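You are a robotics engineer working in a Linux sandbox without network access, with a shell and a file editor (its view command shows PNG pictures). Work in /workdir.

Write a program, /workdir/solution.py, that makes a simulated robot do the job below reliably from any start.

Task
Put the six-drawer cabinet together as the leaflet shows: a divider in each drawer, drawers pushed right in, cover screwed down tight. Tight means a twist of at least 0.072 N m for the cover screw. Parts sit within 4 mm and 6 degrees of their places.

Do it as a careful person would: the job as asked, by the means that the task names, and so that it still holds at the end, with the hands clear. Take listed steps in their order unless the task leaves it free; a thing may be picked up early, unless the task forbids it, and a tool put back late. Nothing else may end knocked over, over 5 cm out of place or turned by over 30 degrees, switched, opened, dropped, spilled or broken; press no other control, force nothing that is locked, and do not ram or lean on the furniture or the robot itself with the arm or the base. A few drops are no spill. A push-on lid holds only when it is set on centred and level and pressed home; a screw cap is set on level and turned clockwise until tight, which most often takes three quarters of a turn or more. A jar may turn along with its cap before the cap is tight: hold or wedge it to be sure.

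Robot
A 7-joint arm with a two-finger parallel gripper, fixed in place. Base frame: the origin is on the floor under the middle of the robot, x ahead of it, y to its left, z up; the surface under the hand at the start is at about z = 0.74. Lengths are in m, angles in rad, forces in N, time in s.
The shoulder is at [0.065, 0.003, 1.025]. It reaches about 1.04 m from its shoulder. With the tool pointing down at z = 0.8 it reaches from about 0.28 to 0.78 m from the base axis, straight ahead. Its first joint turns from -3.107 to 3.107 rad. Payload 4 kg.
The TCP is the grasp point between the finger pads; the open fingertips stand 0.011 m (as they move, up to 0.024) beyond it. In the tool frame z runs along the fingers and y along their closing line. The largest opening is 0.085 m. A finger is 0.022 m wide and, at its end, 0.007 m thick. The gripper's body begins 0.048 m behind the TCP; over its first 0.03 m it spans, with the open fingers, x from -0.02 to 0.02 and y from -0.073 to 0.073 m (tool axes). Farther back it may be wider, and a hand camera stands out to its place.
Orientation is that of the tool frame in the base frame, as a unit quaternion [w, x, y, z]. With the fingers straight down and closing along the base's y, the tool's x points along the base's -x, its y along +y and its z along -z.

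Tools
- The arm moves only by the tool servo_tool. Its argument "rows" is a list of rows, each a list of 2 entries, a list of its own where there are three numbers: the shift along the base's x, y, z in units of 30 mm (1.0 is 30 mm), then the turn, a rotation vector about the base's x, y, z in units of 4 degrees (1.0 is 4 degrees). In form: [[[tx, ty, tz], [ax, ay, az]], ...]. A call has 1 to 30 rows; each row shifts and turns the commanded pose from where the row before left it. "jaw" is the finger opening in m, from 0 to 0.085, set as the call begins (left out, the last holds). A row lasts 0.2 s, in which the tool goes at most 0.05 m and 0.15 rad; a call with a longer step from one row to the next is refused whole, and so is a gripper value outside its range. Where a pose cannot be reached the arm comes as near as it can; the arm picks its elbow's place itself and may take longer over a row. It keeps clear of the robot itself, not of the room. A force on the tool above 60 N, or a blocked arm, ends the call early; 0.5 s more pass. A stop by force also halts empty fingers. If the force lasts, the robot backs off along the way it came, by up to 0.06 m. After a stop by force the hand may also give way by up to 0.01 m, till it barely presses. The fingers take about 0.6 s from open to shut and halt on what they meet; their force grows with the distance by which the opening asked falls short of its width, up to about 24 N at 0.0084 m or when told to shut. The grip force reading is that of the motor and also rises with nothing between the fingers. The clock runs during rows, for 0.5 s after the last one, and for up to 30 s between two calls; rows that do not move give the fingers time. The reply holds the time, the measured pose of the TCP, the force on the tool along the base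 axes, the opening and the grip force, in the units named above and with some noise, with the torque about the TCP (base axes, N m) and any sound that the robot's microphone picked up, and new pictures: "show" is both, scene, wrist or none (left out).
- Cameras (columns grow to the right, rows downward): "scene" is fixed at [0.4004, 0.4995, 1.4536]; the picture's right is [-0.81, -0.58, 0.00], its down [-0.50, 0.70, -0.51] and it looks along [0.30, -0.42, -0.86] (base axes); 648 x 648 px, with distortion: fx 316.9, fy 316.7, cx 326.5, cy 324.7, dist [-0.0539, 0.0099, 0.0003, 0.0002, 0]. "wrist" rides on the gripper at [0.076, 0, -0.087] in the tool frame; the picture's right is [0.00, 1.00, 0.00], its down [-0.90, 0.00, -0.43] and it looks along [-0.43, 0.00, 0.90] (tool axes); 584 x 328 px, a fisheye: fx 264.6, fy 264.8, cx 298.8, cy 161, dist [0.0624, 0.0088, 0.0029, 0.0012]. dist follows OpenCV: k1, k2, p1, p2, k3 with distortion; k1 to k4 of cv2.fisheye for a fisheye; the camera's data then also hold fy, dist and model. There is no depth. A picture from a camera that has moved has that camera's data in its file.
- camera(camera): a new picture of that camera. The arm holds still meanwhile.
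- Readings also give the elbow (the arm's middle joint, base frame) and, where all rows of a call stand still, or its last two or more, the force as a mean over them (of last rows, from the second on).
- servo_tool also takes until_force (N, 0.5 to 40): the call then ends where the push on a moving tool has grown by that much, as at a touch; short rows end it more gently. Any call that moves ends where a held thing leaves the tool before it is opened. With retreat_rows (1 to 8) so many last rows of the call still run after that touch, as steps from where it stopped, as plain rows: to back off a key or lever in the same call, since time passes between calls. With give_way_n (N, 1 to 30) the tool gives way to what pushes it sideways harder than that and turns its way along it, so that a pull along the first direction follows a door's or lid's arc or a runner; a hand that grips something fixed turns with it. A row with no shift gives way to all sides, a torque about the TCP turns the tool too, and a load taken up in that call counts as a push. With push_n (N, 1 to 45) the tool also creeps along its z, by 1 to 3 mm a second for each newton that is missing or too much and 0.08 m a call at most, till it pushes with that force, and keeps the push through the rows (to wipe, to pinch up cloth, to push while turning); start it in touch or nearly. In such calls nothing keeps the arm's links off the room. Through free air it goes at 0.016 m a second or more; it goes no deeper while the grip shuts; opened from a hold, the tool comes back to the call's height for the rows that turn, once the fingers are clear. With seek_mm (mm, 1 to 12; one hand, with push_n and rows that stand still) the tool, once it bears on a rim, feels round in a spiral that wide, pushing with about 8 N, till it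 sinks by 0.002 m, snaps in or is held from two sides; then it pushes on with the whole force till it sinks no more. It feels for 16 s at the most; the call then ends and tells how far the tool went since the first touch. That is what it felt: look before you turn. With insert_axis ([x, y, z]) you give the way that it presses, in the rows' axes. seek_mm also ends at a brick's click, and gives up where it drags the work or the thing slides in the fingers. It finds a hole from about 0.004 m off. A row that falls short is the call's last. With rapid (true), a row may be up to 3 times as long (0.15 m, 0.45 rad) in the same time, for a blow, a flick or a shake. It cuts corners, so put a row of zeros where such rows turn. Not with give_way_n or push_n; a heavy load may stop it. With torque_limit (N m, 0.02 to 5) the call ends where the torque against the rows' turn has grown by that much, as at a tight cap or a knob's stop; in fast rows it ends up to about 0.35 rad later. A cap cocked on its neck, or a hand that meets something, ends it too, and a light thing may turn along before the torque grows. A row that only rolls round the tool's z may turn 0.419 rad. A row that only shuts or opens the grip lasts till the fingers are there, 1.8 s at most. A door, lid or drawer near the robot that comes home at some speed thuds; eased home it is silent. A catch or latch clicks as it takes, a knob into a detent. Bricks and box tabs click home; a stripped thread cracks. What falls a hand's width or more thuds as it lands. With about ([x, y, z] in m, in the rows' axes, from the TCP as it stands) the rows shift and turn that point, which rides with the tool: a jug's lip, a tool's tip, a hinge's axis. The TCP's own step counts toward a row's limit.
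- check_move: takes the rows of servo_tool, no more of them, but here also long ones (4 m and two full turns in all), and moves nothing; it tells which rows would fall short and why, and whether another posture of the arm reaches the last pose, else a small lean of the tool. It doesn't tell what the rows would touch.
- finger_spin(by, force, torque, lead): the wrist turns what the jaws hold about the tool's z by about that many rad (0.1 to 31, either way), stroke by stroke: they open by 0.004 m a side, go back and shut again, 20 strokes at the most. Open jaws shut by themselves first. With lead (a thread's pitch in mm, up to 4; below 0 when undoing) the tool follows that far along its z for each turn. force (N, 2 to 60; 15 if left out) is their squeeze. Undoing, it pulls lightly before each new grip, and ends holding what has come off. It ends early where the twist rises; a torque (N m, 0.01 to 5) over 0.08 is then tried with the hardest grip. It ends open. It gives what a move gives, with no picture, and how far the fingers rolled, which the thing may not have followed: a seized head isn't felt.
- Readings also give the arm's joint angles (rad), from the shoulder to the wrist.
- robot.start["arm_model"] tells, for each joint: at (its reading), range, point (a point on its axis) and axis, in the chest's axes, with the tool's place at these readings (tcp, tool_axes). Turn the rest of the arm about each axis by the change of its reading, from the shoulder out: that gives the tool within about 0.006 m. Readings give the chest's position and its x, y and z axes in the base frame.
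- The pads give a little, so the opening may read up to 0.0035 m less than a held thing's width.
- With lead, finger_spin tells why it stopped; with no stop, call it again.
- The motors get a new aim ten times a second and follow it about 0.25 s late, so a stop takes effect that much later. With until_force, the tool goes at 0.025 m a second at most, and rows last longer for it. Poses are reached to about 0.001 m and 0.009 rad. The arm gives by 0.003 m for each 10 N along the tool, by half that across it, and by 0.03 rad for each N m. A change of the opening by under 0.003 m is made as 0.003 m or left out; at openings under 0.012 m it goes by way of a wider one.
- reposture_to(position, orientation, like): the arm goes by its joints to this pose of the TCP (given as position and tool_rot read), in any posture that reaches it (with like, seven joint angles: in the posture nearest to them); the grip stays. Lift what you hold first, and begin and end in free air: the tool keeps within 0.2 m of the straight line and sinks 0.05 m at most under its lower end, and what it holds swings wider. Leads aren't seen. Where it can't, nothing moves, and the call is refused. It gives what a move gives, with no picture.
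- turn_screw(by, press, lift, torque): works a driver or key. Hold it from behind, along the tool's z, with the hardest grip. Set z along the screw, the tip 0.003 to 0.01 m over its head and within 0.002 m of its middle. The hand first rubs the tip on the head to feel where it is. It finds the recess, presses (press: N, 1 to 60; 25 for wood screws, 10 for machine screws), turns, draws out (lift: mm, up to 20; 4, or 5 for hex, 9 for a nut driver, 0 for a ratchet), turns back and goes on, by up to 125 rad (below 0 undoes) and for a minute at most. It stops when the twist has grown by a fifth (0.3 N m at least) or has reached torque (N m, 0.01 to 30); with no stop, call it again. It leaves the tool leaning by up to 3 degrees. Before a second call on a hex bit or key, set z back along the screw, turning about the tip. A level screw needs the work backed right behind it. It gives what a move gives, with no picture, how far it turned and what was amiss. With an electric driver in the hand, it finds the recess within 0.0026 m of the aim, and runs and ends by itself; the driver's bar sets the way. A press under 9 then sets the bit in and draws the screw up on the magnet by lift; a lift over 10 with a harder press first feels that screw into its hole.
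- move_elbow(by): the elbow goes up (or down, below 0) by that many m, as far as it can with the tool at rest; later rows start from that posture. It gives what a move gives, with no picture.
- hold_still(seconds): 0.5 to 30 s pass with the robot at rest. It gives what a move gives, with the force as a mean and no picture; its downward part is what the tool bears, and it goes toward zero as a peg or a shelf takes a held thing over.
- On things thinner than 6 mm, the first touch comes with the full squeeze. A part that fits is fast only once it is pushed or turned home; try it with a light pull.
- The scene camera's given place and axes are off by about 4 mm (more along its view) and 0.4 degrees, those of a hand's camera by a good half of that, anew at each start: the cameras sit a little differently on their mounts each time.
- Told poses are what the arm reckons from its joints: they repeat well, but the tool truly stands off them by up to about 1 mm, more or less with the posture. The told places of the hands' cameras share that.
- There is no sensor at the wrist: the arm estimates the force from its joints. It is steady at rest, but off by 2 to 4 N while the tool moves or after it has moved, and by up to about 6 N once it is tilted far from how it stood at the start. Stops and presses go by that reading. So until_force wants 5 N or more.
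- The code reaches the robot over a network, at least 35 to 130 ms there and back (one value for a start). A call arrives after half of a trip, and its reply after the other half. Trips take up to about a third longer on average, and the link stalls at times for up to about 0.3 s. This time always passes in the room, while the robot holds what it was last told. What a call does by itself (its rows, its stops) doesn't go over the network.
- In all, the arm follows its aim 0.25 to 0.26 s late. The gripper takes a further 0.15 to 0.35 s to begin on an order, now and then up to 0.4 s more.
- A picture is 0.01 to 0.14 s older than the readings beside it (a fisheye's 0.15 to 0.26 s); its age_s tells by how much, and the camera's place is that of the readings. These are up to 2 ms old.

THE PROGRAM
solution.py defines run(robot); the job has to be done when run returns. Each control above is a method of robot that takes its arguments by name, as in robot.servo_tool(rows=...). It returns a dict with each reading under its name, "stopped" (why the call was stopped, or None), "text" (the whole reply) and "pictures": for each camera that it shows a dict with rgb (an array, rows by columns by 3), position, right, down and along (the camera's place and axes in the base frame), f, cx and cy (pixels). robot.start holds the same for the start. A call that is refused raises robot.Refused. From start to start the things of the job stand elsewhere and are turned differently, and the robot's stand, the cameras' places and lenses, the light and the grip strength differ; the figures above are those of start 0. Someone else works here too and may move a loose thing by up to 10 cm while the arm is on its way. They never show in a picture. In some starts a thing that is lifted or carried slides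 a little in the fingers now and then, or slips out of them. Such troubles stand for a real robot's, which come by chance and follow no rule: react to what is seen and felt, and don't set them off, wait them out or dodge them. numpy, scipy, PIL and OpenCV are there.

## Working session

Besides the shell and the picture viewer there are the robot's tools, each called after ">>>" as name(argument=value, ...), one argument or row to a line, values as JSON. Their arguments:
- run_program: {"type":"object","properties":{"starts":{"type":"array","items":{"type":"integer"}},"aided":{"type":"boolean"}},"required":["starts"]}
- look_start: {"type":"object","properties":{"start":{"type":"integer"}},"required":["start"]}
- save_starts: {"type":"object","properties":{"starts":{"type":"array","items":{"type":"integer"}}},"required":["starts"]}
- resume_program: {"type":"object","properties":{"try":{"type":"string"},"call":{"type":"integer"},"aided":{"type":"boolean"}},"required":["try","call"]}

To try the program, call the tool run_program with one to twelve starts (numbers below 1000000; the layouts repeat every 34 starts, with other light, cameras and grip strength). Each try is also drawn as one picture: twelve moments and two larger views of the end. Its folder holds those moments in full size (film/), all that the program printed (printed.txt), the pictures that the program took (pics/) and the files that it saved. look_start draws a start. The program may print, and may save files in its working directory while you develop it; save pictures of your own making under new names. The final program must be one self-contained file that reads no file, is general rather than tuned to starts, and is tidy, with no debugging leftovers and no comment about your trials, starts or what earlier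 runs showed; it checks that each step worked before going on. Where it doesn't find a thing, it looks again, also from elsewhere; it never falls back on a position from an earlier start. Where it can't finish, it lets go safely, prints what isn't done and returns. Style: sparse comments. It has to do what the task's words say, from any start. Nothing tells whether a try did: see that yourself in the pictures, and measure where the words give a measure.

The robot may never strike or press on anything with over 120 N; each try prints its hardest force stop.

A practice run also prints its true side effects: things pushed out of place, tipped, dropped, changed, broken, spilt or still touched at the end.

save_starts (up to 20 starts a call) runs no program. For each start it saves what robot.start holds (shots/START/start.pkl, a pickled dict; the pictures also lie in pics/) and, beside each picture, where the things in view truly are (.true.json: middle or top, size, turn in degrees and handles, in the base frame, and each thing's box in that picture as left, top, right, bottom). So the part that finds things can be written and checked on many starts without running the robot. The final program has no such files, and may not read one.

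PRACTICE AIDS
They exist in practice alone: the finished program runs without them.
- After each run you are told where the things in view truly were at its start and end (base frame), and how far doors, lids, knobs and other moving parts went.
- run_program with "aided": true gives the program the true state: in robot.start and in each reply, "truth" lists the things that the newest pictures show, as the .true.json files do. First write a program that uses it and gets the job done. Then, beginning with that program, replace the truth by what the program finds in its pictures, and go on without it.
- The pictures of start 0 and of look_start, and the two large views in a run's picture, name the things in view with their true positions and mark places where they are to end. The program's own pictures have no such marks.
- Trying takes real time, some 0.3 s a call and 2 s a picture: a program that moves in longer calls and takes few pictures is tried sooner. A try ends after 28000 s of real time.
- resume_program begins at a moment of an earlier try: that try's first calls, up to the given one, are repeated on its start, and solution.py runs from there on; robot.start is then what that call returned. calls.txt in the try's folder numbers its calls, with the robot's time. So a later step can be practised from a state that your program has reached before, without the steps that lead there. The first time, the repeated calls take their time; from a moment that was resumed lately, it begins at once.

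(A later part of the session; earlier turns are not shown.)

```bash
cd /workdir && cat src/a_geom.py src/b_arm.py
```

```text
"""Assembles the six-drawer cabinet: parts are located by fitting box models to the wrist camera's pictures."""
import copy
import functools
import itertools

import cv2
import numpy as np
from numpy.linalg import inv
from scipy import ndimage
from scipy.spatial import cKDTree
from scipy.spatial.transform import Rotation

MM = 1e-3
DEG = np.pi / 180
UP = np.array([0.0, 0.0, 1.0])


# ---------------------------------------------------------------- poses (4 x 4 matrices)

def pose(at=(0, 0, 0), axes=None):
    T = np.eye(4)
    T[:3, 3] = at
    if axes is not None:
        T[:3, :3] = axes
    return T


def shift(x=0.0, y=0.0, z=0.0):
    return pose((x, y, z))


def turn(x=0.0, y=0.0, z=0.0):
    return pose(axes=cv2.Rodrigues(np.array([x, y, z], float))[0])


def flat(x, y, z, yaw):
    return shift(x, y, z) @ turn(z=yaw)


def apply(T, points):
    return np.asarray(points) @ T[:3, :3].T + T[:3, 3]


def rotvec(T):
    return Rotation.from_matrix(T[:3, :3]).as_rotvec()


def yaw_of(T):
    return np.arctan2(T[1, 0] - T[0, 1], T[0, 0] + T[1, 1])


def wrap(angle):
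    return (angle + np.pi) % (2 * np.pi) - np.pi


def unit(v):
    return v / np.maximum(np.linalg.norm(v, axis=-1, keepdims=True), 1e-12)


def gap(A, B):
    """Distance and angle between two poses."""
    return np.linalg.norm(A[:3, 3] - B[:3, 3]), np.linalg.norm(rotvec(inv(A) @ B))


def nudge(T, step, pivot):
    """T shifted by step[:3] and turned by step[3:], both in the axes of the pose pivot."""
    return pivot @ pose(step[:3]) @ turn(*step[3:]) @ inv(pivot) @ T


DOWN, ABOUT = turn(y=np.pi), turn(z=np.pi)
MOUNT = pose((0.0756, 0.0, -0.0868), np.array([[0, -0.90260, -0.43048], [1, 0, 0], [0, -0.43048, 0.90260]]))


# ---------------------------------------------------------------- shapes

class Shape:
    """Boxes (x0, x1, y0, y1, z0, z1) and level rings (x, y, z, radius) in mm, with points along their edges."""

    def __init__(self, boxes, rings=(), hidden=(), step=2.5):
        drawn = np.sort(np.array(boxes, float).reshape(-1, 3, 2), axis=2) * MM
        self.boxes = np.concatenate([drawn, np.sort(np.array(hidden, float).reshape(-1, 3, 2), axis=2) * MM])
        self.low, self.high = self.boxes[:, :, 0].min(0), self.boxes[:, :, 1].max(0)
        self.centre = (self.low + self.high) / 2
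        points, tangents = [], []
        for box, axis in itertools.product(drawn, range(3)):
            length = box[axis, 1] - box[axis, 0]
            if length < 4 * MM and len(drawn) > 1:
                continue
            spots = np.linspace(0.4, 0.6, 7) if length < 4 * MM else np.linspace(0, 1, max(3, int(length / step / MM) + 1))[1:-1]
            a, b = np.delete(np.eye(3), axis, 0)
            for i, j in itertools.product((0, 1), repeat=2):
                line = np.outer(box[axis, 0] + length * spots, np.eye(3)[axis])
                line += a * (box[:, i] @ a) + b * (box[:, j] @ b)
                filled = [inside(self.boxes, line + 5e-5 * (u * a + v * b)) for u in (-1, 1) for v in (-1, 1)]
                line = line[np.sum(filled, 0) % 2 == 1]
                points.append(line)
                tangents.append(np.tile(np.eye(3)[axis] * length, (len(line), 1)))
        for x, y, z, radius in rings:
            t = np.arange(12) * np.pi / 6
            points.append(np.c_[x + radius * np.cos(t), y + radius * np.sin(t), z + 0 * t] * MM)
            tangents.append(np.c_[-np.sin(t), np.cos(t), 0 * t] * radius * MM)
        self.points, self.tangents = np.concatenate(points), np.concatenate(tangents)
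        self.corners = np.array(list(itertools.product(*zip(self.low, self.high))))

    def covers(self, points, margin=0.0):
        return ((points[:, :2] > self.low[:2] - margin) & (points[:, :2] < self.high[:2] + margin)).all(1)

    def outline(self, eye):
        """The edge points in sight of the eye, with tangents as long as the edges run straight."""
        seen = ~hides(self.boxes, eye, self.points)
        return self.points[seen], self.tangents[seen]

    def only(self, chosen):
        part = copy.copy(self)
        part.points, part.tangents = self.points[chosen], self.tangents[chosen]
        return part

    def bearing(self, shape, T):
        """The shape together with another that stands square on it."""
        both, T = copy.copy(self), pose(T[:3, 3], np.round(T[:3, :3]))
        boxes = np.sort(apply(T, shape.boxes.transpose(0, 2, 1)).transpose(0, 2, 1), axis=2)
        both.boxes, both.points = np.concatenate([self.boxes, boxes]), np.concatenate([self.points, apply(T, shape.points)])
        both.tangents = np.concatenate([self.tangents, shape.tangents @ T[:3, :3].T])
        return both

    def marks(self):
        """The shape with only those edges that tell its front from its back."""
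        return self.only(cKDTree(self.points * [-1, -1, 1]).query(self.points)[0] > 1.8 * MM)


class Turned(Shape):
    """Cylinders (radius, z0, z1 in mm) about the z axis."""

    def __init__(self, cylinders):
        super().__init__([[-0.7 * r, 0.7 * r, -0.7 * r, 0.7 * r, z0, z1] for r, z0, z1 in cylinders])
        self.cylinders = np.array(cylinders) * MM

    def outline(self, eye):
        t = np.arctan2(eye[1], eye[0]) + np.arange(24) * np.pi / 12
        out, along = np.c_[np.cos(t), np.sin(t), 0 * t], np.c_[-np.sin(t), np.cos(t), 0 * t]
        points, tangents = [], []
        for radius, z0, z1 in self.cylinders:
            for z, faced in ((z0, eye[2] < z0), (z1, eye[2] > z1)):
                rim = np.flatnonzero((out @ eye > 0) != faced)[::1 + (radius < 3 * MM)]
                points.append(radius * out[rim] + z * UP)
                tangents.append(radius * along[rim])
            for side in out[[6, 18]]:
                points.append(radius * side + np.arange(z0 + MM, z1 - MM / 2, MM)[:, None] * UP)
                tangents.append(np.tile((z1 - z0) * UP, (len(points[-1]), 1)))
        points, tangents = np.concatenate(points), np.concatenate(tangents)
        seen = ~hides(self.boxes, eye, points) & ~hides(self.boxes, 2 * points.mean(0) - eye, points)
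        return points[seen], tangents[seen]


class Lines:
    """Straight edges (two ends in mm) and their mirror images in y, never hidden."""

    def __init__(self, ends):
        ends = np.concatenate([ends, np.array(ends) * [1, -1, 1]]) * MM
        self.points = np.concatenate([np.linspace(a, b, 6) for a, b in ends])
        self.tangents = np.repeat(ends[:, 1] - ends[:, 0], 6, 0)

    def outline(self, eye):
        return self.points, self.tangents


def inside(boxes, points, margin=0.0):
    p = points[:, None, :]
    return ((p > boxes[:, :, 0] - margin) & (p < boxes[:, :, 1] + margin)).all(2).any(1)


def hides(boxes, eye, points):
    """Which points the boxes hide from the eye."""
    hidden = np.zeros(len(points), bool)
    tried = hides(np.c_[boxes.min((0, 2)), boxes.max((0, 2))][None], eye, points) if len(boxes) > 1 else ~hidden
    ray = points[tried] - eye
    ray[ray == 0] = 1e-12
    end, slope = 1 - 3e-4 / np.linalg.norm(ray, axis=1), (1 / ray).T.copy()
    for box in boxes + [2e-5, -2e-5] - eye[:, None] if len(ray) else ():
        a, b = box[:, :1] * slope, box[:, 1:] * slope
        enter, leave = np.minimum(a, b).max(0), np.maximum(a, b).min(0)
        hidden[tried] |= (enter < leave) & (leave > 0) & (enter < end)
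    return hidden


def mirrored(items, axes='x'):
    """Boxes together with their mirror images."""
    items = [list(item) for item in items]
    for axis in axes:
        k = 2 * 'xy'.index(axis)
        items += [item[:k] + [-item[k + 1], -item[k]] + item[k + 2:] for item in items]
    return items


# ---------------------------------------------------------------- the arm

class Kinematics:
    def __init__(self, start):
        model, chest = start['arm_model'], np.array(start['chest axes'], float).T
        self.range = np.array(model['range'])
        self.points = np.array(model['point']) @ chest.T + start['chest position']
        self.axes = unit(np.array(model['axis']) @ chest.T)
        self.tool = pose(chest @ model['tcp'] + start['chest position'], chest @ np.array(model['tool_axes']).T)
        self.shoulder = np.r_[self.points[0, :2], self.points[1, 2]]
        self.hand = np.linalg.norm(self.tool[:3, 3] - self.points[5])
        self.span = np.linalg.norm(self.points[[3, 5]] - [self.shoulder, self.points[3]], axis=1).sum()

    def polar(self, p):
        d = p[:2] - self.shoulder[:2]
        return np.hypot(*d), np.arctan2(d[1], d[0])

    def spare(self, T):
        """How much farther the arm could stretch at this pose."""
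        return self.span - np.linalg.norm(T[:3, 3] - self.hand * T[:3, 2] - self.shoulder)

    def joints(self, T):
        """Joint angles for a pose, with the elbow up."""
        wrist = T[:3, 3] - self.hand * T[:3, 2]
        radius, bearing = self.polar(wrist)
        upper = np.linalg.norm(self.points[3] - self.shoulder)
        fore = self.span - upper
        d = min(np.linalg.norm(wrist - self.shoulder), self.span - 1e-4)
        elbow = np.arccos(np.clip((d * d - upper ** 2 - fore ** 2) / (2 * upper * fore), -1, 1))
        lift = np.arctan2(radius, wrist[2] - self.shoulder[2]) - np.arctan2(fore * np.sin(elbow), upper + fore * np.cos(elbow))
        R = inv(turn(z=bearing) @ turn(y=lift + elbow)) @ T @ turn(z=np.pi)
        return np.array([bearing, lift, 0, elbow, -np.arctan2(R[1, 2], R[0, 2]),
                         np.arccos(np.clip(R[2, 2], -1, 1)), -np.arctan2(R[2, 1], -R[2, 0])])

    def winding(self, T):
        """How far the tool is turned about its own axis, counted on beyond a half turn."""
        q = self.joints(T)
        back = np.pi * np.round(q[4] / np.pi) * (q[5] < 0.5)
        return q[0] + (q[4] - back) * np.cos(q[5]) + wrap(q[6] + back)

    def strain(self, T):
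        """Grows from zero as a pose nears the arm's limits; over 1 it is hardly within reach."""
        q = self.joints(T)
        margin = np.minimum(q - self.range[:, 0], self.range[:, 1] - q)
        return max(0, 1 - (self.spare(T) - 0.008) / 0.03, 1 - margin[[1, 3, 5]].min() / 0.25, 1.1 - margin[6] / 0.6,
                   1.5 - q[5] / 0.35, (abs(q[4]) - 1.4) / 0.6)


def lean_and_yaw(T):
    """A tool's orientation as a yaw from DOWN and a lean that follows it."""
    axis = np.cross(-UP, T[:3, 2])
    lean = unit(axis) * np.arctan2(np.linalg.norm(axis), -T[2, 2])
    return lean, yaw_of(turn(*-lean) @ T @ DOWN)


def tool_pose(at, yaw, lean=(0, 0, 0)):
    return pose(at) @ turn(*lean) @ turn(z=yaw) @ DOWN


class Arm:
    def __init__(self, robot):
        self.robot, self.kin = robot, Kinematics(robot.start)
        self.note(robot.start)

    def note(self, reply, aim=None, free=False):
        """Takes in a reply. Rows go on from the commanded pose, which the measured one scatters about."""
        w, x, y, z = reply['tool_rot']
        self.tool = pose(reply['position'], Rotation.from_quat([x, y, z, w]).as_matrix())
        if aim is None or reply['stopped'] or gap(aim, self.tool)[0] > 6 * MM or gap(aim, self.tool)[1] > 3 * DEG:
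            self.aim, self.readings = self.tool, 1
        elif not free:
            self.aim = aim
        else:
            self.readings = min(self.readings + 1, 6)
            self.aim = nudge(aim, np.r_[apply(inv(aim), self.tool[:3, 3]), rotvec(inv(aim) @ self.tool)] / self.readings, aim)
        self.joints, self.force = np.array(reply['joint angles']), np.array(reply['force'])
        self.width, self.stopped, self.reply = reply['width'], reply['stopped'], reply
        return reply

    def between(self, A, B, pace, spin):
        """Poses on the way from A to B; the wrist turns the way that its last joint allows."""
        (lean_a, yaw_a), (lean_b, yaw_b) = lean_and_yaw(A), lean_and_yaw(B)
        sweep = wrap(yaw_b - yaw_a)
        if abs(sweep) > 0.3:
            needed = self.kin.winding(B) - self.kin.winding(A)
            if gap(A, self.aim)[1] < DEG:
                needed -= 2 * np.pi * np.round((self.joints[6] - self.kin.joints(A)[6]) / (2 * np.pi))
            sweep = needed + wrap(sweep - needed)
        count = int(max(np.linalg.norm(B[:3, 3] - A[:3, 3]) / pace,
                        np.hypot(sweep, np.linalg.norm(lean_b - lean_a)) / spin)) + 1
        return [tool_pose(A[:3, 3] + t * (B[:3, 3] - A[:3, 3]), yaw_a + t * sweep, lean_a + t * (lean_b - lean_a))
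                for t in np.arange(1, count + 1) / count]

    def move(self, *goals, pace=0.04, spin=0.11, rest=0, show='none', **options):
        """Goes through the poses in straight lines; False if the arm was stopped on the way."""
        path = [self.aim]
        for goal in goals:
            path += self.between(path[-1], goal, pace, spin)
        path += path[-1:] * rest
        rows = [[((B[:3, 3] - A[:3, 3]) / 0.03).tolist(), (rotvec(B @ inv(A)) / (4 * DEG)).tolist()]
                for A, B in zip(path, path[1:])]
        for i in range(0, len(rows), 30):
            reply = self.robot.servo_tool(rows=rows[i:i + 30], show=show if i + 30 >= len(rows) else 'none', **options)
            end = path[min(i + 30, len(rows))]
            self.note(reply, end, bool(goals) and 'until_force' not in options)
            if not self.stopped and (gap(end, self.tool)[0] > 8 * MM or gap(end, self.tool)[1] > 4 * DEG):
                self.stopped = 'it fell short'
            if self.stopped:
                return False
        return True

    def settle(self, goal, points, tolerance):
        """The joints move in small jumps: eases the pose on till points that ride with the tool stand near their aims."""
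        for _ in range(10):
            if np.linalg.norm((apply(goal, points) - apply(self.tool, points))[:, :2], axis=1).max() < tolerance:
                break
            step = np.r_[apply(inv(self.tool), goal[:3, 3]), rotvec(inv(self.tool) @ goal)]
            self.move(nudge(self.aim, 0.3 * step, self.aim))

    def reposture(self, T):
        x, y, z, w = Rotation.from_matrix(T[:3, :3]).as_quat().tolist()
        self.note(self.robot.reposture_to(position=T[:3, 3].tolist(), orientation=[w, x, y, z],
                                          like=self.kin.joints(T).tolist()))

    def open(self, width, show='none'):
        self.note(self.robot.servo_tool(rows=[[[0, 0, 0], [0, 0, 0]]], jaw=float(width), show=show), self.aim)

    def within_reach(self, T):
        """The pose, drawn toward the shoulder as far as the arm needs."""
        while self.kin.spare(T) < 0.012:
            T = pose(0.004 * unit((self.kin.shoulder - T[:3, 3]) * [1, 1, 0])) @ T
        return T

    def route(self, goal, rise):
        """Poses that lead up, round the shoulder and over to the goal; rise tells how far a pose is too low."""
        def raised(T):
            return self.within_reach(shift(z=max(0, rise(T))) @ T)

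        above = [raised(self.aim), raised(goal)]
        (radius_a, bearing_a), (radius_b, bearing_b) = (self.kin.polar(T[:3, 3]) for T in above)
        steps = self.between(*above, 0.03, 0.1)
        for i, T in enumerate(steps[:-1], 1):
            t = i / len(steps)
            radius = radius_a + t * (radius_b - radius_a)
            radius -= max(0, radius - 0.55) * min(1, abs(bearing_b - bearing_a) / 0.6) * np.sin(np.pi * t)
            bearing = bearing_a + t * (bearing_b - bearing_a)
            T[:2, 3] = self.kin.shoulder[:2] + radius * np.array([np.cos(bearing), np.sin(bearing)])
        return above[:1] + [raised(T) for T in steps] + [goal]
```

```bash
cd /workdir && cat src/c_parts.py
```

```text
# ---------------------------------------------------------------- the parts (mm, origin at the middle of the foot)

BAYS = (-0.057, 0.0, 0.057)
DRAWER_HOME = -0.0003
SLOTS = [(i - 2.5) * 34 for i in range(6)]
LANDS = [-102.6] + [y + side for y in SLOTS for side in (-2.2, 2.2)] + [102.6]

FRAME = Shape([[-100, 100, -57.8, 57.8, 4, 15.6]]
              + mirrored([[87.9, 100, -57.8, 57.8, 15.6, 88], [84.25, 87.9, -54.5, 48.5, 15.6, 49.8],
                          [27.2, 29.9, -53.75, 48.3, 15.6, 49.8]])
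              + mirrored([[84.25, 87.9, 54.5, 57.8, 15.6, 88]], 'xy'),
              rings=[(x, 0, 88, 2.67) for x in (-94, 94)], hidden=mirrored([[92, 96, 38, 42, 88, 92]], 'xy'))
COVER = Shape([[-100, 100, -58, 58, 2, 7]], rings=[(x, y, 7, 2.65) for x in (-94, 94) for y in (-40, 0, 40)],
              hidden=[[-52, 52, -6, 6, 7, 44], [-80, 80, -45, 45, 0, 2]])
SHELF = Shape([[-87, 87, -51, 51, 0, 3.5]] + mirrored([[27.2, 29.9, -51, 51, 3.5, 36.8], [84.4, 87, -51, 51, 3.5, 36.8]]))
PANEL = Shape([[-87, 87, -1.8, 1.8, 0, 71]], step=5)
STAND = Shape([[-70, 70, -19.8, 19.8, 0, 5]] + mirrored([[-70, 70, 2.2, 19.8, 5, 20]], 'y'))
DRAWER = Shape([[-26, 26, -50, 50, 0, 3.3], [-11, 11, -63, -50, 4, 13.5]] + mirrored([[23.4, 26, -50, 50, 3.3, 32]])
               + mirrored([[-23.4, 23.4, 47.4, 50, 3.3, 32]], 'y'), hidden=mirrored([[20.5, 23.4, 2, 4.5, 3.3, 30]], 'xy'))
DIVIDER = Shape([[-22.5, 22.5, -1.5, 1.5, 0, 27]], step=3)
RACK = Shape([[-29.8, 29.8, -102.6, 102.6, 0, 5], [-29.8, 29.8, 102.6, 145, 0, 12.9]]
             + [[-29.8, 29.8, a, b, 5, 13.6] for a, b in zip(LANDS[::2], LANDS[1::2])])
SCREW = Turned([(2.1, 0, 13.5), (4.15, 13.5, 17.5)])
HEAD = Turned([(4.15, 0, 0)])
PADS = Lines([[(-10.9, 42.6, -22), (-10.9, 42.6, 5)], [(-6, 42.6, 11), (6, 42.6, 11)], [(11, 45.5, 7.3), (11, 48, 7.3)],
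              [(11, 44.1, -22), (11, 44.1, 5)], [(11, 49.2, -22), (11, 49.2, 5)], [(11, 45.5, -26.4), (11, 48, -26.4)]])


def fingertip(width):
    """How far the fingertips stand beyond the TCP."""
    return 0.0242 - 0.05715 * (1 - np.sqrt(1 - (width / 0.1143 - 0.087) ** 2))


def finger_boxes(width):
    half, tip = width * 500, fingertip(width) / MM
    boxes = mirrored([[-11.5, 11.5, half - 0.5, half + 8, tip - 38, tip + 0.5],
                      [-14, 14, half + 2, half + 17, tip - 48, tip - 22],
                      [-20, 20, 0.6 * half, half + 30, -48, tip - 42]], 'y') + [[-22, 22, -73, 73, -80, -48]]
    return np.array(boxes).reshape(-1, 3, 2) * MM


@functools.cache
def hand(width):
    """Boxes round the fingers, the gripper's body, the camera and the wrist, and points all over them."""
    rear = np.array([[-42, 42, -48, 48, -170, -85], [42, 102, -40, 40, -130, -78], [-42, 42, -42, 42, -350, -190]])
    boxes = np.concatenate([finger_boxes(width), rear.reshape(-1, 3, 2) * MM])
    spots = [[np.linspace(a, b, 2 + int((b - a) / (0.007 - 0.12 * min(0, box[2, 1])))) for a, b in box] for box in boxes]
    return boxes, np.concatenate([list(itertools.product(*axes)) for axes in spots])


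def contacts(shape, T, width, margins):
    """For each margin, how many points of a shape and of the hand, at pose T in its frame, are that near the other."""
    boxes, points = hand(width)
    points = apply(T, points)
    points = points[inside(np.c_[shape.low, shape.high][None], points, 0.015)]
    edges = apply(inv(T), shape.points) if len(points) else points
    return np.array([inside(shape.boxes, points, margin).sum() + inside(boxes, edges, margin).sum() for margin in margins])


class Grip:
    """A pinch: the fingertips' pose in a part's frame, the thickness there, and what speaks against it."""

    def __init__(self, tip, width, cost, sort=None):
        self.width, self.opening, self.cost, self.sort = width, min(width + 0.015, 0.085), cost, sort
        self.pose = tip @ shift(z=-fingertip(width))

    def suits(self, place, floor):
        """Whether the hand comes from above and clears the floor when the part has this pose."""
        T = place @ self.pose
        return T[2, 2] < -0.4 and (hand(self.width)[1] @ T[2, :3]).min() + T[2, 3] > floor - 0.7 * MM


def grips(at, yaws, thick, leans=(0,)):
    """Pinches from above with the fingertips at a point (mm), leaning about the closing line."""
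    return [Grip(flat(*np.array(at) * MM, yaw * DEG) @ turn(y=lean * DEG) @ DOWN, thick * MM, abs(lean) / 25)
            for yaw in yaws for lean in leans]


@functools.cache
def pinches(kind):
    """Grips from all round across each of a kind's bars: deep, shallow, or with the tips flush with a far face."""
    found = []
    for bar, (axis, box) in enumerate(kind.bars):
        box = np.reshape(box, (3, 2)) * MM
        across, *plane = np.roll(np.eye(3), -'xyz'.index(axis), 0)
        half, plane = np.ptp(box, axis=1) / 2, np.array(plane)
        face = np.array(list(itertools.product(np.arange(-29, 30, 2) / 30, repeat=2))) @ (plane * half)
        for angle in range(0, 360, 15):
            z = np.array([np.cos(angle * DEG), np.sin(angle * DEG)]) @ plane
            x = np.cross(across, z)
            for side in np.linspace(-1, 1, 11) * max((face @ x).max(), 0.018):
                strip = face[np.abs(face @ x - side) < 0.0105] @ z
                if not len(strip):
                    continue
                flush = [(abs(n) @ half - 0.0003 - side * (n @ x) - 0.011 * abs(n @ x)) / (n @ z)
                         for n in np.r_[plane, -plane] if n @ z > 0.3]
                for depth in {round(min(d, strip.min() + 0.016), 4) for d in flush + [1, strip.min() + 0.007]}:
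                    area = np.sum(strip < depth) * np.prod(plane @ half) / (15 * MM) ** 2
                    tip = pose(box.mean(1) + side * x + depth * z, np.c_[x, across, z])
                    lever = np.linalg.norm(plane @ (tip[:3, 3] - apply(kind.bar_frame, kind.shape.centre)))
                    for back in (0, 1) if area > 3 else ():
                        cost = 1.2 / np.sqrt(area) + kind.heft * lever
                        found.append(Grip(inv(kind.bar_frame) @ tip @ turn(z=back * np.pi), 2 * half @ across, cost, (bar, angle, back)))
    return [grip for grip in found if kind.shape is SCREW
            or not any(contacts(kind.shape, grip.pose, width, [0]) for width in (grip.opening, grip.width + 0.0015))]


def resting(shape, *turns, sunk=0.0):
    """The shape after each of these turns (degrees about x and y), on the level z = 0 with its centre over the origin."""
    turns = [turn(x * DEG, y * DEG) for x, y in turns]
    return [shift(*-apply(R, shape.centre)[:2], -apply(R, shape.corners)[:, 2].min() - sunk) @ R for R in turns]


class Kind:
    """What a part looks like from above, how it is held to fit it, where else it can be pinched, and how it can rest.

    The stances come in ranks, the proper one first; those that are sunk stand in a slot of the holder.
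    """

    def __init__(self, shape, colour, levels=(), holds=(), bars=(), stances=None, even=True, holder=None, heft=6):
        self.shape, self.colour, self.levels, self.grips, self.bars = shape, colour, levels, holds, bars
        self.even, self.holder, self.heft = even, holder, heft
        self.foot = shape.boxes[0] if shape is DRAWER else np.c_[shape.low, shape.high]
        self.stances = stances or [[np.eye(4)]]
        self.bar_frame = LYING if shape is SCREW else np.eye(4)


def drawer_kind(colour):
    bars = [('x', [-26, 26, -50, 50, 0, 32]), ('z', [-26, 26, -50, 50, 0, 32]), ('x', [-11, 11, -63, -50, 4, 13.5])]
    bars += [('x', wall) for wall in mirrored([[23.4, 26, -50, 50, 0, 32]])]
    bars += [('y', wall) for wall in mirrored([[-26, 26, 47.4, 50, 0, 32]], 'y')]
    return Kind(DRAWER, colour, (0.003, 0.028), grips((0, -48.7, 18), (0, 180), 2.6), bars,
                [[np.eye(4)], resting(DRAWER, (0, 90), (0, -90), (-90, 0))], even=False)


SLIGHT = range(-20, 21, 10)
LYING = shift(-0.0087, 0, 0.0021) @ turn(y=81 * DEG)
KINDS = {
    'frame': Kind(FRAME, 'teal', (0.015, 0.045), bars=[('x', [-29.9, 29.9, -40, 40, 15.6, 49.8])], even=False, heft=40),
    'cover': Kind(COVER, 'teal', (0.005,), grips((0, 0, 26), (0, 180), 12, SLIGHT),
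                  [('y', [-50, 50, -6, 6, 20, 44]), ('z', [-100, 100, -58, 58, 2, 7])], heft=15),
    'blue drawer': drawer_kind('blue'),
    'yellow drawer': drawer_kind('yellow'),
    'rack': Kind(RACK, 'wood', (0.003, 0.015), even=False),
    'stand': Kind(STAND, 'wood', (0.003, 0.015)),
    'shelf': Kind(SHELF, 'grey', (0.003, 0.015), grips((0, 0, 15), (90, 270), 59.8, SLIGHT),
                  [('x', [a, b, -51, 51, 0, 36.8]) for a, b in ((-29.9, 29.9), (27.2, 29.9), (-29.9, -27.2), (84.4, 87), (-87, -84.4))],
                  [[np.eye(4)], resting(SHELF, (90, 0), (-90, 0))], heft=12),
    # The panel is held off its middle, so that the camera looks down past one end.
    'back panel': Kind(PANEL, 'wood', (),
                       [grips((side * max(0, 22 + 2.1 * lean), 0, 48), [90 + side * 90], 3.6, [lean])[0]
                        for side in (-1, 1) for lean in SLIGHT],
                       [(axis, [-87, 87, -1.8, 1.8, 0, 71]) for axis in 'yz'],
                       [resting(PANEL, (0, 0), (180, 0), sunk=0.014), resting(PANEL, (0, 90), (0, -90), sunk=0.014),
                        resting(PANEL, (90, 0), (-90, 0))], holder='stand', heft=12),
    'divider': Kind(DIVIDER, 'grey', (), grips((0, 0, 13), (0, 180), 3), [(axis, [-22.5, 22.5, -1.5, 1.5, 0, 27]) for axis in 'xyz'],
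                    [resting(DIVIDER, (0, 0), (180, 0), sunk=0.0055), resting(DIVIDER, (90, 0), (-90, 0))], holder='rack'),
    # A lying screw is taken by its head between the pads' corners, which leaves its tip free.
    'screw': Kind(SCREW, 'grey', (), grips((0, 0, 12.5), range(0, 360, 30), 8.5) + grips((-6.7, 0, 10.6), [0], 8.5, [-18]),
                  [('y', [4, 9, -4.25, 4.25, 0, 6.5]), ('x', [-8.9, 8.9, -2.1, 2.1, 0, 4.2])], [[LYING]]),
}
SEATS = {'stand': [shift(z=0.005)], 'rack': [shift(0, y * MM, 0.005) for y in SLOTS]}
RIMS = {'stand': 0.02, 'rack': 0.0136}


class Part:
    def __init__(self, name, place=np.eye(4), base=None):
        self.name, self.kind, self.shape, self.pose = name, KINDS[name], KINDS[name].shape, place
        self.base, self.load = None, []
        self.fallen, self.misses, self.tries = False, 0, []
        self.rest_on(base)

    def move_to(self, place):
        for part in self.load:
            part.move_to(place @ inv(self.pose) @ part.pose)
        self.pose = place

    def rest_on(self, base):
        if self.base:
            self.base.load.remove(self)
        self.base = base
        if base:
            base.load.append(self)

    def root(self):
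        return self.base.root() if self.base else self

    def family(self):
        return [self] + [part for rider in self.load for part in rider.family()]

    def whole(self):
        shape = self.shape
        for part in self.family()[1:]:
            if part.shape is not SCREW:
                shape = shape.bearing(part.shape, inv(self.pose) @ part.pose)
        return shape

    @property
    def fitted(self):
        return self.base is not None and self.base.name not in SEATS

    @property
    def centre(self):
        return apply(self.pose, self.shape.centre)
```

```bash
cd /workdir && cat src/d_sight.py
```

```text
# ---------------------------------------------------------------- pictures

# log(red / green) and log(blue / green), less the table's
TINTS = {'table': [(0, 0)], 'grey': [(-0.06, 0.15)], 'teal': [(-0.3, 0.28)], 'wood': [(0.2, -0.1)],
         'blue': [(-0.4, 0.75), (-0.7, 1.0)], 'yellow': [(0.2, -0.8), (0.22, -1.5)], 'other': [(-0.6, -0.3), (0.7, -0.3)]}
COLOURS = list(TINTS)


class View:
    """A picture of the wrist camera, with the tool's pose and the opening at that moment."""

    def __init__(self, picture, width, mount):
        self.lens, self.width = picture, width
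        self.image = picture['rgb'].astype(np.float32)
        axes = Rotation.from_matrix(np.stack([picture['right'], picture['down'], picture['along']], 1)).as_matrix()
        self.tool = pose(picture['position'], axes) @ inv(MOUNT)
        self.camera = self.tool @ mount
        grain = np.abs(self.image - cv2.GaussianBlur(self.image, (0, 0), 2))
        self.faint = 0.8 + 1.1 * np.median(grain)
        self.labels = None

    def project(self, points):
        p, lens = apply(inv(self.camera), points), self.lens
        r = np.hypot(p[..., 0], p[..., 1]) + 1e-12
        angle = np.arctan2(r, p[..., 2])
        scale = angle * np.polyval(list(lens['dist'][3::-1]) + [1], angle ** 2) / r
        return np.stack([p[..., 0] * scale * lens['f'] + lens['cx'], p[..., 1] * scale * lens['fy'] + lens['cy']], -1)

    def shows(self, points, others=(), border=4):
        """Which points lie in the picture, not hidden by the hand or the other parts."""
        pixels, eye = self.project(points), self.camera[:3, 3]
        seen = ((pixels > border) & (pixels < np.array(self.image.shape[1::-1]) - 1 - border)).all(1)
        for boxes, T in [(finger_boxes(self.width), self.tool)] + [(part.shape.boxes, part.pose) for part in others]:
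            seen[seen] = ~hides(boxes, apply(inv(T), eye), apply(inv(T), points[seen]))
        return seen

    def tones(self, blur=1.2):
        """Per pixel: the two colour ratios and the brightness, as logarithms."""
        r, g, b = np.log(cv2.GaussianBlur(self.image, (0, 0), blur) + 3).transpose(2, 0, 1)
        return np.stack([r - g, b - g, g], -1)

    def colours(self, points, table):
        """The index in COLOURS of what the picture shows at these points."""
        if self.labels is None:
            tones = self.tones() - table
            away = [np.min([np.linalg.norm(tones[..., :2] - tint, axis=-1) for tint in TINTS[name]], 0) for name in COLOURS]
            self.labels = np.argmin(away, 0)
            self.labels[(self.labels < 2) & (tones[..., 2] < -1.2)] = COLOURS.index('other')
        return self.labels[self.cells(self.project(points))]

    def cells(self, pixels):
        """Rows and columns of the nearest pixels."""
        pixels = np.clip(np.rint(pixels).astype(int), 0, np.array(self.image.shape[1::-1]) - 1)
        return pixels[..., 1], pixels[..., 0]

    def likeness(self, colour, table):
        """Per pixel, from -1 to 1, how much more it is like this colour than like any other, glare allowed for."""
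        tones, white = self.tones(0.8) - table, np.array(TINTS['grey'][0])
        own = np.min([np.linalg.norm(tones[..., :2] - tint - glare * (white - tint), axis=-1) + 0.06 * glare
                      for tint in TINTS[colour] for glare in (0, 0.2, 0.4, 0.6)], 0)
        rest = np.min([np.linalg.norm(tones[..., :2] - tint, axis=-1) for name in COLOURS if name != colour for tint in TINTS[name]], 0)
        return np.where((colour == 'grey') & (tones[..., 2] < -1), -1, np.clip((rest - own) / 0.08, -1, 1))

    def edges(self, parts):
        """For each of 12 directions, how far each pixel is from an edge that runs so and is none of the parts'."""
        smooth = cv2.GaussianBlur(self.image, (0, 0), 0.9)
        dx, dy = (cv2.Sobel(smooth, -1, *order, scale=1 / 8) for order in ((1, 0), (0, 1)))
        xx, yy, xy = ((a * b).sum(2) for a, b in ((dx, dx), (dy, dy), (dx, dy)))
        across, slope = 0.5 * np.arctan2(2 * xy, xx - yy), np.sqrt(xx + yy)
        grid, step = np.mgrid[:slope.shape[0], :slope.shape[1]], np.array([np.sin(across), np.cos(across)])
        ridge = slope > np.maximum(1.6 * self.faint, np.maximum(*(ndimage.map_coordinates(slope, grid + k * step, order=1) for k in (-1, 1))))
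        known = np.zeros((12,) + slope.shape, np.uint8)
        for part in parts:
            edges = Edges(self, part.shape, part.pose, [other for other in parts if other is not part], 0, 9999)
            bins = np.rint(np.arctan2(*edges.normals.T[::-1]) * 12 / np.pi).astype(int) % 12
            known[(bins, *self.cells(edges.pixels))] = 1
        maps = []
        for i in range(12):
            along = ridge & (np.abs(wrap(2 * across - i * np.pi / 6)) < 0.55)
            old = cv2.dilate(known[i], np.ones((5, 5))) > 0
            maps.append(np.minimum(*(cv2.distanceTransform(np.uint8(~mask), cv2.DIST_L2, 3) + extra
                                     for mask, extra in ((along & ~old, 0), (along, 1.5)))))
        return np.array(maps)

    def ground(self, size):
        """The picture without what is smaller than so many pixels, and how much each pixel stands out from that."""
        plain = copy.copy(self)
        plain.image, plain.labels = np.float32(cv2.medianBlur(np.uint8(self.image), size)), None
        return plain, np.abs(self.tones(0.8) - plain.tones(0.8)) @ np.float32([1, 2, 0.5])


def table_tone(views):
    tones = np.concatenate([view.tones(2)[10:200:3, 100:-100:3].reshape(-1, 3) for view in views])
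    counts, *bins = np.histogram2d(tones[:, 0], tones[:, 1], 100, [[-1, 1], [-1, 1]])
    counts = ndimage.gaussian_filter(counts, 1)
    # The table is the most yellowish of the colours that fill much of the pictures.
    peaks = np.argwhere((counts == ndimage.maximum_filter(counts, 5)) & (counts > 0.3 * counts.max()))
    i, j = peaks[peaks[:, 1].argmin()]
    return np.median(tones[np.linalg.norm(tones[:, :2] - [bins[0][i] + 0.01, bins[1][j] + 0.01], axis=1) < 0.05], 0)


# ---------------------------------------------------------------- fitting a shape's edges to pictures

class Edges:
    """The edges that a picture shows across a shape's outline, up to reach pixels from it."""

    def __init__(self, view, shape, T, others, reach, most=900):
        self.view = view
        local, tangents = shape.outline(apply(inv(T), view.camera[:3, 3]))
        points, tangents = apply(T, local), tangents @ T[:3, :3].T
        pixels = view.project(points)
        along = (view.project(points + 1e-3 * tangents) - pixels) / 1e-3
        length = np.linalg.norm(along, axis=1)
        keep = np.flatnonzero((isinstance(shape, Lines) | view.shows(points, others)) & (length > 2))
        keep = keep[::len(keep) // most + 1]
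        self.local, self.pixels, self.normals = local[keep], pixels[keep], unit(along[keep])[:, ::-1] * [-1, 1]
        self.worth = np.minimum(2 * np.linalg.norm(np.cross(unit(points - view.camera[:3, 3]), unit(tangents)), axis=1), 1)[keep]
        along = unit(along[keep]) * np.clip(length[keep, None] / 10, 0.25, 1)
        steps = np.arange(-np.ceil(2 * reach) - 5, np.ceil(2 * reach) + 6) / 2
        self.offsets = steps[4:-4]
        self.peaks = self.strength = np.zeros((0, len(self.offsets)))
        if len(keep):
            xy = (self.pixels[:, None] + steps[:, None] * self.normals[:, None]).astype(np.float32)
            profile = np.mean([cv2.remap(view.image, xy + np.float32(k * along[:, None]), None, cv2.INTER_CUBIC,
                                         borderMode=cv2.BORDER_REPLICATE) for k in (-2.4, -1.2, 0, 1.2, 2.4)], 0)
            slope = np.linalg.norm(2 * ndimage.gaussian_filter1d(profile, 1.3, axis=1, order=1), axis=2)[:, 3:-3]
            before, at, after = slope[:, :-2], slope[:, 1:-1], slope[:, 2:]
            self.peaks = self.offsets + 0.25 * (before - after) / np.minimum(before - 2 * at + after, -1e-6)
            self.strength = np.clip((at / view.faint - 1) / 2.5, 0, 1) * ((at > before) & (at >= after))

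    def match(self, spread):
        """Takes the likeliest edge for each point; gives how many points' worth of the outline are borne out."""
        merit = self.strength * np.exp(-0.5 * (np.clip(self.peaks / spread, -9, 9)) ** 2)
        best = np.arange(len(merit)), merit.argmax(1)
        self.weights = self.strength[best]
        self.found = self.pixels + self.normals * np.where(self.weights > 0, self.peaks[best], 0)[:, None]
        return merit[best] @ self.worth

    def misfit(self, T, pivot):
        """Pixels from the outline to the matched edges, and how the outline answers to a nudge about the pivot."""
        points = apply(T, self.local)
        pixels = self.view.project(points)
        pull = np.stack([((self.view.project(points + 1e-5 * axis) - pixels) * self.normals).sum(1) / 1e-5
                         for axis in pivot[:3, :3].T], 1)
        return ((self.found - pixels) * self.normals).sum(1), np.c_[pull, np.cross(apply(inv(pivot), points), pull)]

    def trust(self, miss, spread):
        return self.weights * self.worth / (1 + (miss / spread) ** 2) ** 2 / 0.7 ** 2


def slack(x=0.0, y=0.0, z=0.0, rx=0.0, ry=0.0, rz=0.0):
    """How far a pose may be off, in mm and degrees."""
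    return np.array([x * MM, y * MM, z * MM, rx * DEG, ry * DEG, rz * DEG]) + 1e-7


def search(shape, T, views, doubt, pivot, others):
    """The nudge within the doubt that puts most of the outline on edges, tried over the three widest ways."""
    sets = [Edges(view, shape, T, others, 1, 900 // len(views)) for view in views]
    for edges in sets:
        edges.match(1)
    motion = np.concatenate([edges.misfit(T, pivot)[1] for edges in sets]) * doubt
    if len(motion) < 3:
        return np.zeros(6)
    travel = np.sqrt(np.mean(motion ** 2, 0))
    ways = np.argsort(-travel)[:3]
    counts = np.clip(np.ceil(travel[ways] / 0.6), 1, 14).astype(int)
    blur = max(0.6, 0.8 * (travel[ways] / counts).max())
    reach = min(np.percentile(np.abs(motion[:, ways]).sum(1), 90) + 2, 45)
    sets = [Edges(view, shape, T, others, reach, 900 // len(views)) for view in views]
    strength = np.concatenate([edges.strength * edges.worth[:, None] for edges in sets])
    merit = ndimage.grey_dilation(np.log(strength + 1e-3), mode='nearest',
                                  structure=-0.5 * (np.arange(-12, 13)[None] / 2 / blur) ** 2)
    merit = np.exp(merit).astype(np.float32)
    merit[:, [0, -1]] = 0
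    grid = np.array(list(itertools.product(*[np.linspace(-1, 1, 2 * n + 1) for n in counts])), np.float32)
    columns = np.float32(2 * motion[:, ways]) @ grid.T + np.float32(merit.shape[1] / 2)
    score = np.take_along_axis(merit, np.clip(columns, 0, merit.shape[1] - 1).astype(np.int32), 1).mean(0)
    step = np.zeros(6)
    step[ways] = grid[np.argmax(score * (1 - 0.03 * (grid ** 2).sum(1)))]
    return step * doubt


def fit(shape, T, views, doubt, pivot=None, others=()):
    """The pose near T that suits the pictures, the share of the outline that they bear out, and its point count."""
    pivot = T if pivot is None else pivot
    step = search(shape, T, views, doubt, pivot, others)
    for spread in (1.5, 1.0, 0.7):
        sets = [Edges(view, shape, nudge(T, step, pivot), others, 2 * spread) for view in views]
        merit, count = sum(edges.match(spread) for edges in sets), sum(edges.worth.sum() for edges in sets)
        for _ in range(3):
            normal, pull = np.diag(4 / doubt ** 2), -4 * step / doubt ** 2
            for edges in sets:
                miss, motion = edges.misfit(nudge(T, step, pivot), pivot)
                weighed = motion.T * edges.trust(miss, spread)
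                normal, pull = normal + weighed @ motion, pull + weighed @ miss
            step = step + np.linalg.solve(normal, pull)
    return nudge(T, step, pivot), merit / max(count, 8), count


def fit_held(shape, T, view, pivot, others):
    """As fit, for a part between the pads: it can slide and swivel along them, and hardly move across them."""
    best = fit(shape, T, [view], slack(1.5, 0.7, 1.2, 0.7, 1.2, 0.7), pivot, others)
    for swivel in (0, -5, 5, -10, 10, -16, 16):
        slid = fit(shape, nudge(T, slack(z=2, ry=swivel), pivot), [view], slack(6, 0.7, 6, 0.7, 3.5, 0.7), pivot, others)
        margin = 0.04 + 0.002 * abs(swivel)
        if slid[1] - margin > best[1]:
            best = slid[0], slid[1] - margin, slid[2]
    return best


def plate_end(part, T, view, table):
    """How far along its length a plate seen edge-on stands from T, by the lower corner nearer the camera."""
    side, offsets = np.sign(apply(inv(T), view.camera[:3, 3])[0]), np.arange(-60, 61) * 1e-4
    points = apply(T, [[(side * (part.shape.high[0] + x), y * part.shape.high[1], 0) for y in (-0.4, 0, 0.4)] for x in offsets])
    profile = cv2.remap(view.image, np.float32(view.project(points)), None, cv2.INTER_CUBIC).mean(1)
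    tones = np.log(np.maximum(ndimage.gaussian_filter1d(profile, 3, axis=0), 0) + 3)
    tints = tones[:, [0, 2]] - tones[:, [1]] - table[:2]
    change = np.linalg.norm(tints[20:] - tints[:-20], axis=1)
    edge = 10 + np.argmax(change >= max(0.6 * change.max(), 0.15))
    if change.max() < 0.15 or np.linalg.norm(tints[:edge - 9].mean(0) - TINTS[part.kind.colour][0]) > 0.3:
        return np.inf
    slope = np.linalg.norm(ndimage.gaussian_filter1d(profile, 3.5, axis=0, order=1), axis=1)
    return side * offsets[edge + np.argmax(slope[edge:edge + 13])]


def lying_screw(views, spot):
    """The pose of a screw that lies near a spot on a plain level, and how well its silhouette matches."""
    xy = np.stack(np.mgrid[-56:57, -56:57], -1) * 0.5 * MM
    points = spot + np.dstack([xy, np.full(xy.shape[:2], 0.0033)])
    odd = np.mean([cv2.remap(np.minimum(view.ground(41)[1], 0.45), np.float32(view.project(points)), None, cv2.INTER_LINEAR)
                   for view in views], 0)
    best = -1, None
    for yaw in np.arange(0, 360, 5) * DEG:
        along, across = np.abs((xy[28:-28, 28:-28] @ turn(z=yaw)[:2, :2] - [[[[0, 0]]], [[[0.0067, 0]]]]) / MM).transpose(3, 0, 1, 2)
        out = np.minimum(np.maximum(along[0] - 8.7, across[0] - 2.1), np.maximum(along[1] - 2.4, across[1] - 4.15))
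        score = cv2.matchTemplate(odd, np.float32(np.clip(0.5 - out, 0, 1)), cv2.TM_CCOEFF_NORMED, mask=np.float32(out < 4))
        cell = np.unravel_index(np.nan_to_num(score, posinf=0).argmax(), score.shape)
        best = max(best, (score[cell], flat(*spot + np.r_[xy[28:, 28:][cell], 0], yaw) @ LYING), key=lambda found: found[0])
    return best[::-1]


def support(shape, T, views, others=()):
    """The share of the outline that the pictures bear out; a middling one if little of it is seen."""
    sets = [Edges(view, shape, T, others, 2) for view in views]
    return (sum(edges.match(0.8) for edges in sets) + 3) / (sum(edges.worth.sum() for edges in sets) + 10)


def facing(shape, T, views, others=()):
    """By how much the pictures favour the pose over the same turned about."""
    return support(shape.marks(), T, views, others) - support(shape.marks(), T @ ABOUT, views, others)


def calibrate(views, known, mount, height):
    """Adjusts the camera's mount, the table's height, the parts' poses and the arm's small errors to one another."""
    pairs, parts = [], [part for part in known if not part.base]
    for (i, view), (j, part) in itertools.product(enumerate(views), enumerate(parts)):
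        others = [other for other in known if other is not part]
        if view.shows(apply(part.pose, part.shape.corners)).sum() >= 4:
            T, share, count = fit(part.shape, part.pose, [view], slack(9, 9, 4, rz=4), others=others)
            if share > 0.35 and count > 60:
                pairs.append((i, j, T, others))
    doubt = np.concatenate([slack(3, 3, 3, 0.3, 0.3, 0.3), [0.5 * MM]] + [slack(0.4, 0.4, 0.4, 0.04, 0.04, 0.04)] * len(views)
                           + [slack(30, 30, 0, rz=20)] * len(parts))
    state, tools, places = np.zeros(len(doubt)), [view.tool for view in views], [part.pose for part in parts]
    sets = [Edges(views[i], parts[j].shape, T, others, 2) for i, j, T, others in pairs]
    pads = [Edges(view, PADS, fit(PADS, view.tool, [view], slack(5, 5, 8))[0], (), 2) for view in views[::2]]
    for spread in (8, 3, 1.5, 1.0, 0.7, 0.7):
        if spread < 1.5:
            sets = [Edges(views[i], parts[j].shape, parts[j].pose, others, 2 * spread) for i, j, _, others in pairs]
        normal, pull = np.diag(1 / doubt ** 2), -state / doubt ** 2
        for (i, j, _, _), edges in zip(pairs, sets):
            edges.match(min(spread, 1))
            miss, by_part = edges.misfit(parts[j].pose, places[j])
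            by_mount, by_arm = (-edges.misfit(parts[j].pose, pivot)[1] for pivot in (views[i].camera, tools[i]))
            motion = np.c_[by_mount, by_part[:, 2], by_arm, by_part]
            columns = np.r_[0:7, 7 + 6 * i + np.arange(6), 7 + 6 * (len(views) + j) + np.arange(6)]
            weighed = motion.T * edges.trust(miss, spread)
            normal[np.ix_(columns, columns)] += weighed @ motion
            pull[columns] += weighed @ miss
        for edges, step in zip(pads, state[7:].reshape(-1, 6)[::2]):
            edges.match(1)
            miss, motion = edges.misfit(nudge(edges.view.tool, step, edges.view.tool), edges.view.camera)
            normal[:6, :6] += motion.T * edges.trust(miss, spread) @ motion
            pull[:6] -= motion.T * edges.trust(miss, spread) @ miss
        state += np.linalg.solve(normal, pull)
        steps, fixed = state[7:].reshape(-1, 6), nudge(mount, state[:6], mount)
        for view, tool, step in zip(views, tools, steps):
            view.camera = nudge(tool, step, tool) @ fixed
        for part, place, step in zip(parts, places, steps[len(views):]):
            part.move_to(shift(z=state[6]) @ nudge(place, step, place))
    return fixed, height + state[6]


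# ---------------------------------------------------------------- finding a part that lies anyhow

def evidence(views, points, colour, table, parts):
    """Per point, from -1 to 1, how far the pictures tell of something of this colour that is none of the parts."""
    votes = np.array([np.float32(view.likeness(colour, table))[view.cells(view.project(points))] for view in views])
    some = np.flatnonzero((votes > 0.3).sum(0) > len(views) // 8)
    votes, voters = votes[:, some], np.full(len(some), 0.25 * len(views))
    for view, vote in zip(views, votes):
        eye, seen = view.camera[:3, 3], view.shows(points[some], parts)
        vote *= seen
        new = view.shows(eye + 3 * (points[some[vote > 0]] - eye), [part for part in parts if part.kind.colour == colour])
        vote[vote > 0] *= np.where(new, 1, 0.25)
        voters += 0.75 * seen
    total = np.full(len(points), -1.0)
    total[some] = np.maximum((np.minimum(votes, 1.5 * votes).sum(0) - 0.5) / voters, -1)
    return total


class Search:
    """Anneals many poses of a shape toward those that fill a field of evidence and put their edges on the pictures'."""

    def __init__(self, shape, field, origin, cell, views, parts):
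        self.shape, self.field, self.origin, self.cell = shape, field, origin, cell
        self.views = [(view, view.edges(parts)) for view in views]
        self.middle = (shape.points.min(0) + shape.points.max(0)) / 2 * UP
        self.radius = np.linalg.norm(shape.high - shape.centre)
        chosen = np.linspace(0, len(shape.points) - 1, 60).astype(int)
        self.edge, self.tangents = shape.points[chosen] - self.middle, unit(shape.tangents[chosen])
        pull = np.minimum(0.7 * cell, shape.high - shape.centre)
        inner = np.r_[shape.points[chosen], (shape.points[chosen[::2]] + shape.points[chosen[::-2]]) / 2]
        self.inner = np.clip(inner, shape.low + pull, shape.high - pull) - self.middle

    def score(self, R, at, blur):
        """blur is how far a pose may be off."""
        turned = R.as_matrix().transpose(0, 2, 1)
        cells = (self.inner @ turned + at[:, None] - self.origin) / self.cell
        score = ndimage.map_coordinates(self.field, cells.transpose(2, 0, 1), order=1, cval=-1).mean(1)
        points, tangents = self.edge @ turned + at[:, None], self.tangents @ turned
        for view, distances in self.views if blur < 0.15 * self.radius else ():
            pixels = view.project(points)
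            along = view.project(points + 1e-4 * tangents) - pixels
            bins = np.rint(np.arctan2(along[..., 0], -along[..., 1]) * 12 / np.pi).astype(int) % 12
            near = 1 / (1 + (distances[(bins, *view.cells(pixels))] / (1 + blur * 600)) ** 2)
            score += 1.5 * near.mean(1) / len(self.views)
        return score

    def poses(self):
        """The distinct poses that come out, the best first."""
        rng = np.random.default_rng(0)
        marked = ndimage.gaussian_filter(np.maximum(self.field, 0), self.radius / self.cell / 4).ravel() ** 3 + 1e-15
        cells = np.unravel_index(rng.choice(len(marked), 30000, p=marked / marked.sum()), self.field.shape)
        at, R = self.origin + self.cell * np.c_[cells], Rotation.from_quat(rng.normal(size=(30000, 4)))
        scores = self.score(R, at, self.radius)
        for stage, spread in enumerate(np.geomspace(0.3, 0.006, 24)):
            keep = np.argsort(-scores)[:max(16, int(500 * 0.8 ** stage))]
            noise = rng.normal(size=(len(keep), 30, 6)) * spread * (np.arange(30) > 0)[:, None]
            at = (at[keep, None] + 0.5 * self.radius * noise[..., :3]).reshape(-1, 3)
            R = Rotation.from_rotvec(noise[..., 3:].reshape(-1, 3)) * R[np.repeat(keep, 30)]
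            scores = self.score(R, at, spread * self.radius)
            best = scores.reshape(-1, 30).argmax(1) + 30 * np.arange(len(keep))
            R, at, scores = R[best], at[best], scores[best]
        found = []
        for i in np.argsort(-scores):
            T = pose(at[i], R[i].as_matrix()) @ pose(-self.middle)
            corners = cKDTree(apply(T, self.shape.corners))
            if all(corners.query(apply(other, self.shape.corners))[0].max() > 0.004 for other in found):
                found.append(T)
        return found

    def filled(self, T):
        return self.score(Rotation.from_matrix(T[None, :3, :3]), apply(T, [self.middle]), self.radius)[0]


def locate(part, views, far_views, spot, height, table, parts):
    """The pose of a part that lies anyhow near a spot, and how well the pictures bear it out."""
    shape = part.shape
    radius = np.linalg.norm(shape.high - shape.centre)
    cell, reach = min(0.004, radius / 14), 1.2 * radius + 0.025
    origin = np.r_[spot[:2] - reach, max(height - cell / 2, spot[2] - reach)]
    grid = np.stack(np.mgrid[tuple(slice(a, b, cell) for a, b in zip(origin, spot + reach))], -1)
    points = grid.reshape(-1, 3)
    field = evidence(views + far_views, points, part.kind.colour, table, parts)
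    for other in parts:
        field[field > -1] -= inside(other.shape.boxes, apply(inv(other.pose), points[field > -1]), -cell / 2)
    search = Search(shape, (field - (points[:, 2] < height)).reshape(grid.shape[:3]), origin, cell, views, parts)
    middle, best = pose(search.middle), (-1, None)
    for guess in search.poses()[:3]:
        guesses = [guess @ middle @ turn(*np.pi * axis) @ inv(middle) for axis in np.r_[np.zeros((1, 3)), np.eye(3)]]
        for T in [max(guesses, key=lambda T: T[2, 2])] if part.kind.holder else guesses:
            for doubt in (slack(2, 2, 2, 0.5, 0.5, 0.5), slack(1, 1, 1, 2, 2, 2)):
                T, share, count = fit(shape, T, views, doubt, T @ middle, parts)
            sunk = max(0, height - 0.003 - apply(T, shape.boxes.transpose(0, 2, 1))[..., 2].min())
            merit = share * count / (count + 15) + min(0, search.filled(T) - 0.1) - 30 * sunk + 0.02 * T[2, 2]
            best = max(best, (merit, T), key=lambda option: option[0])
    return best[::-1]
```

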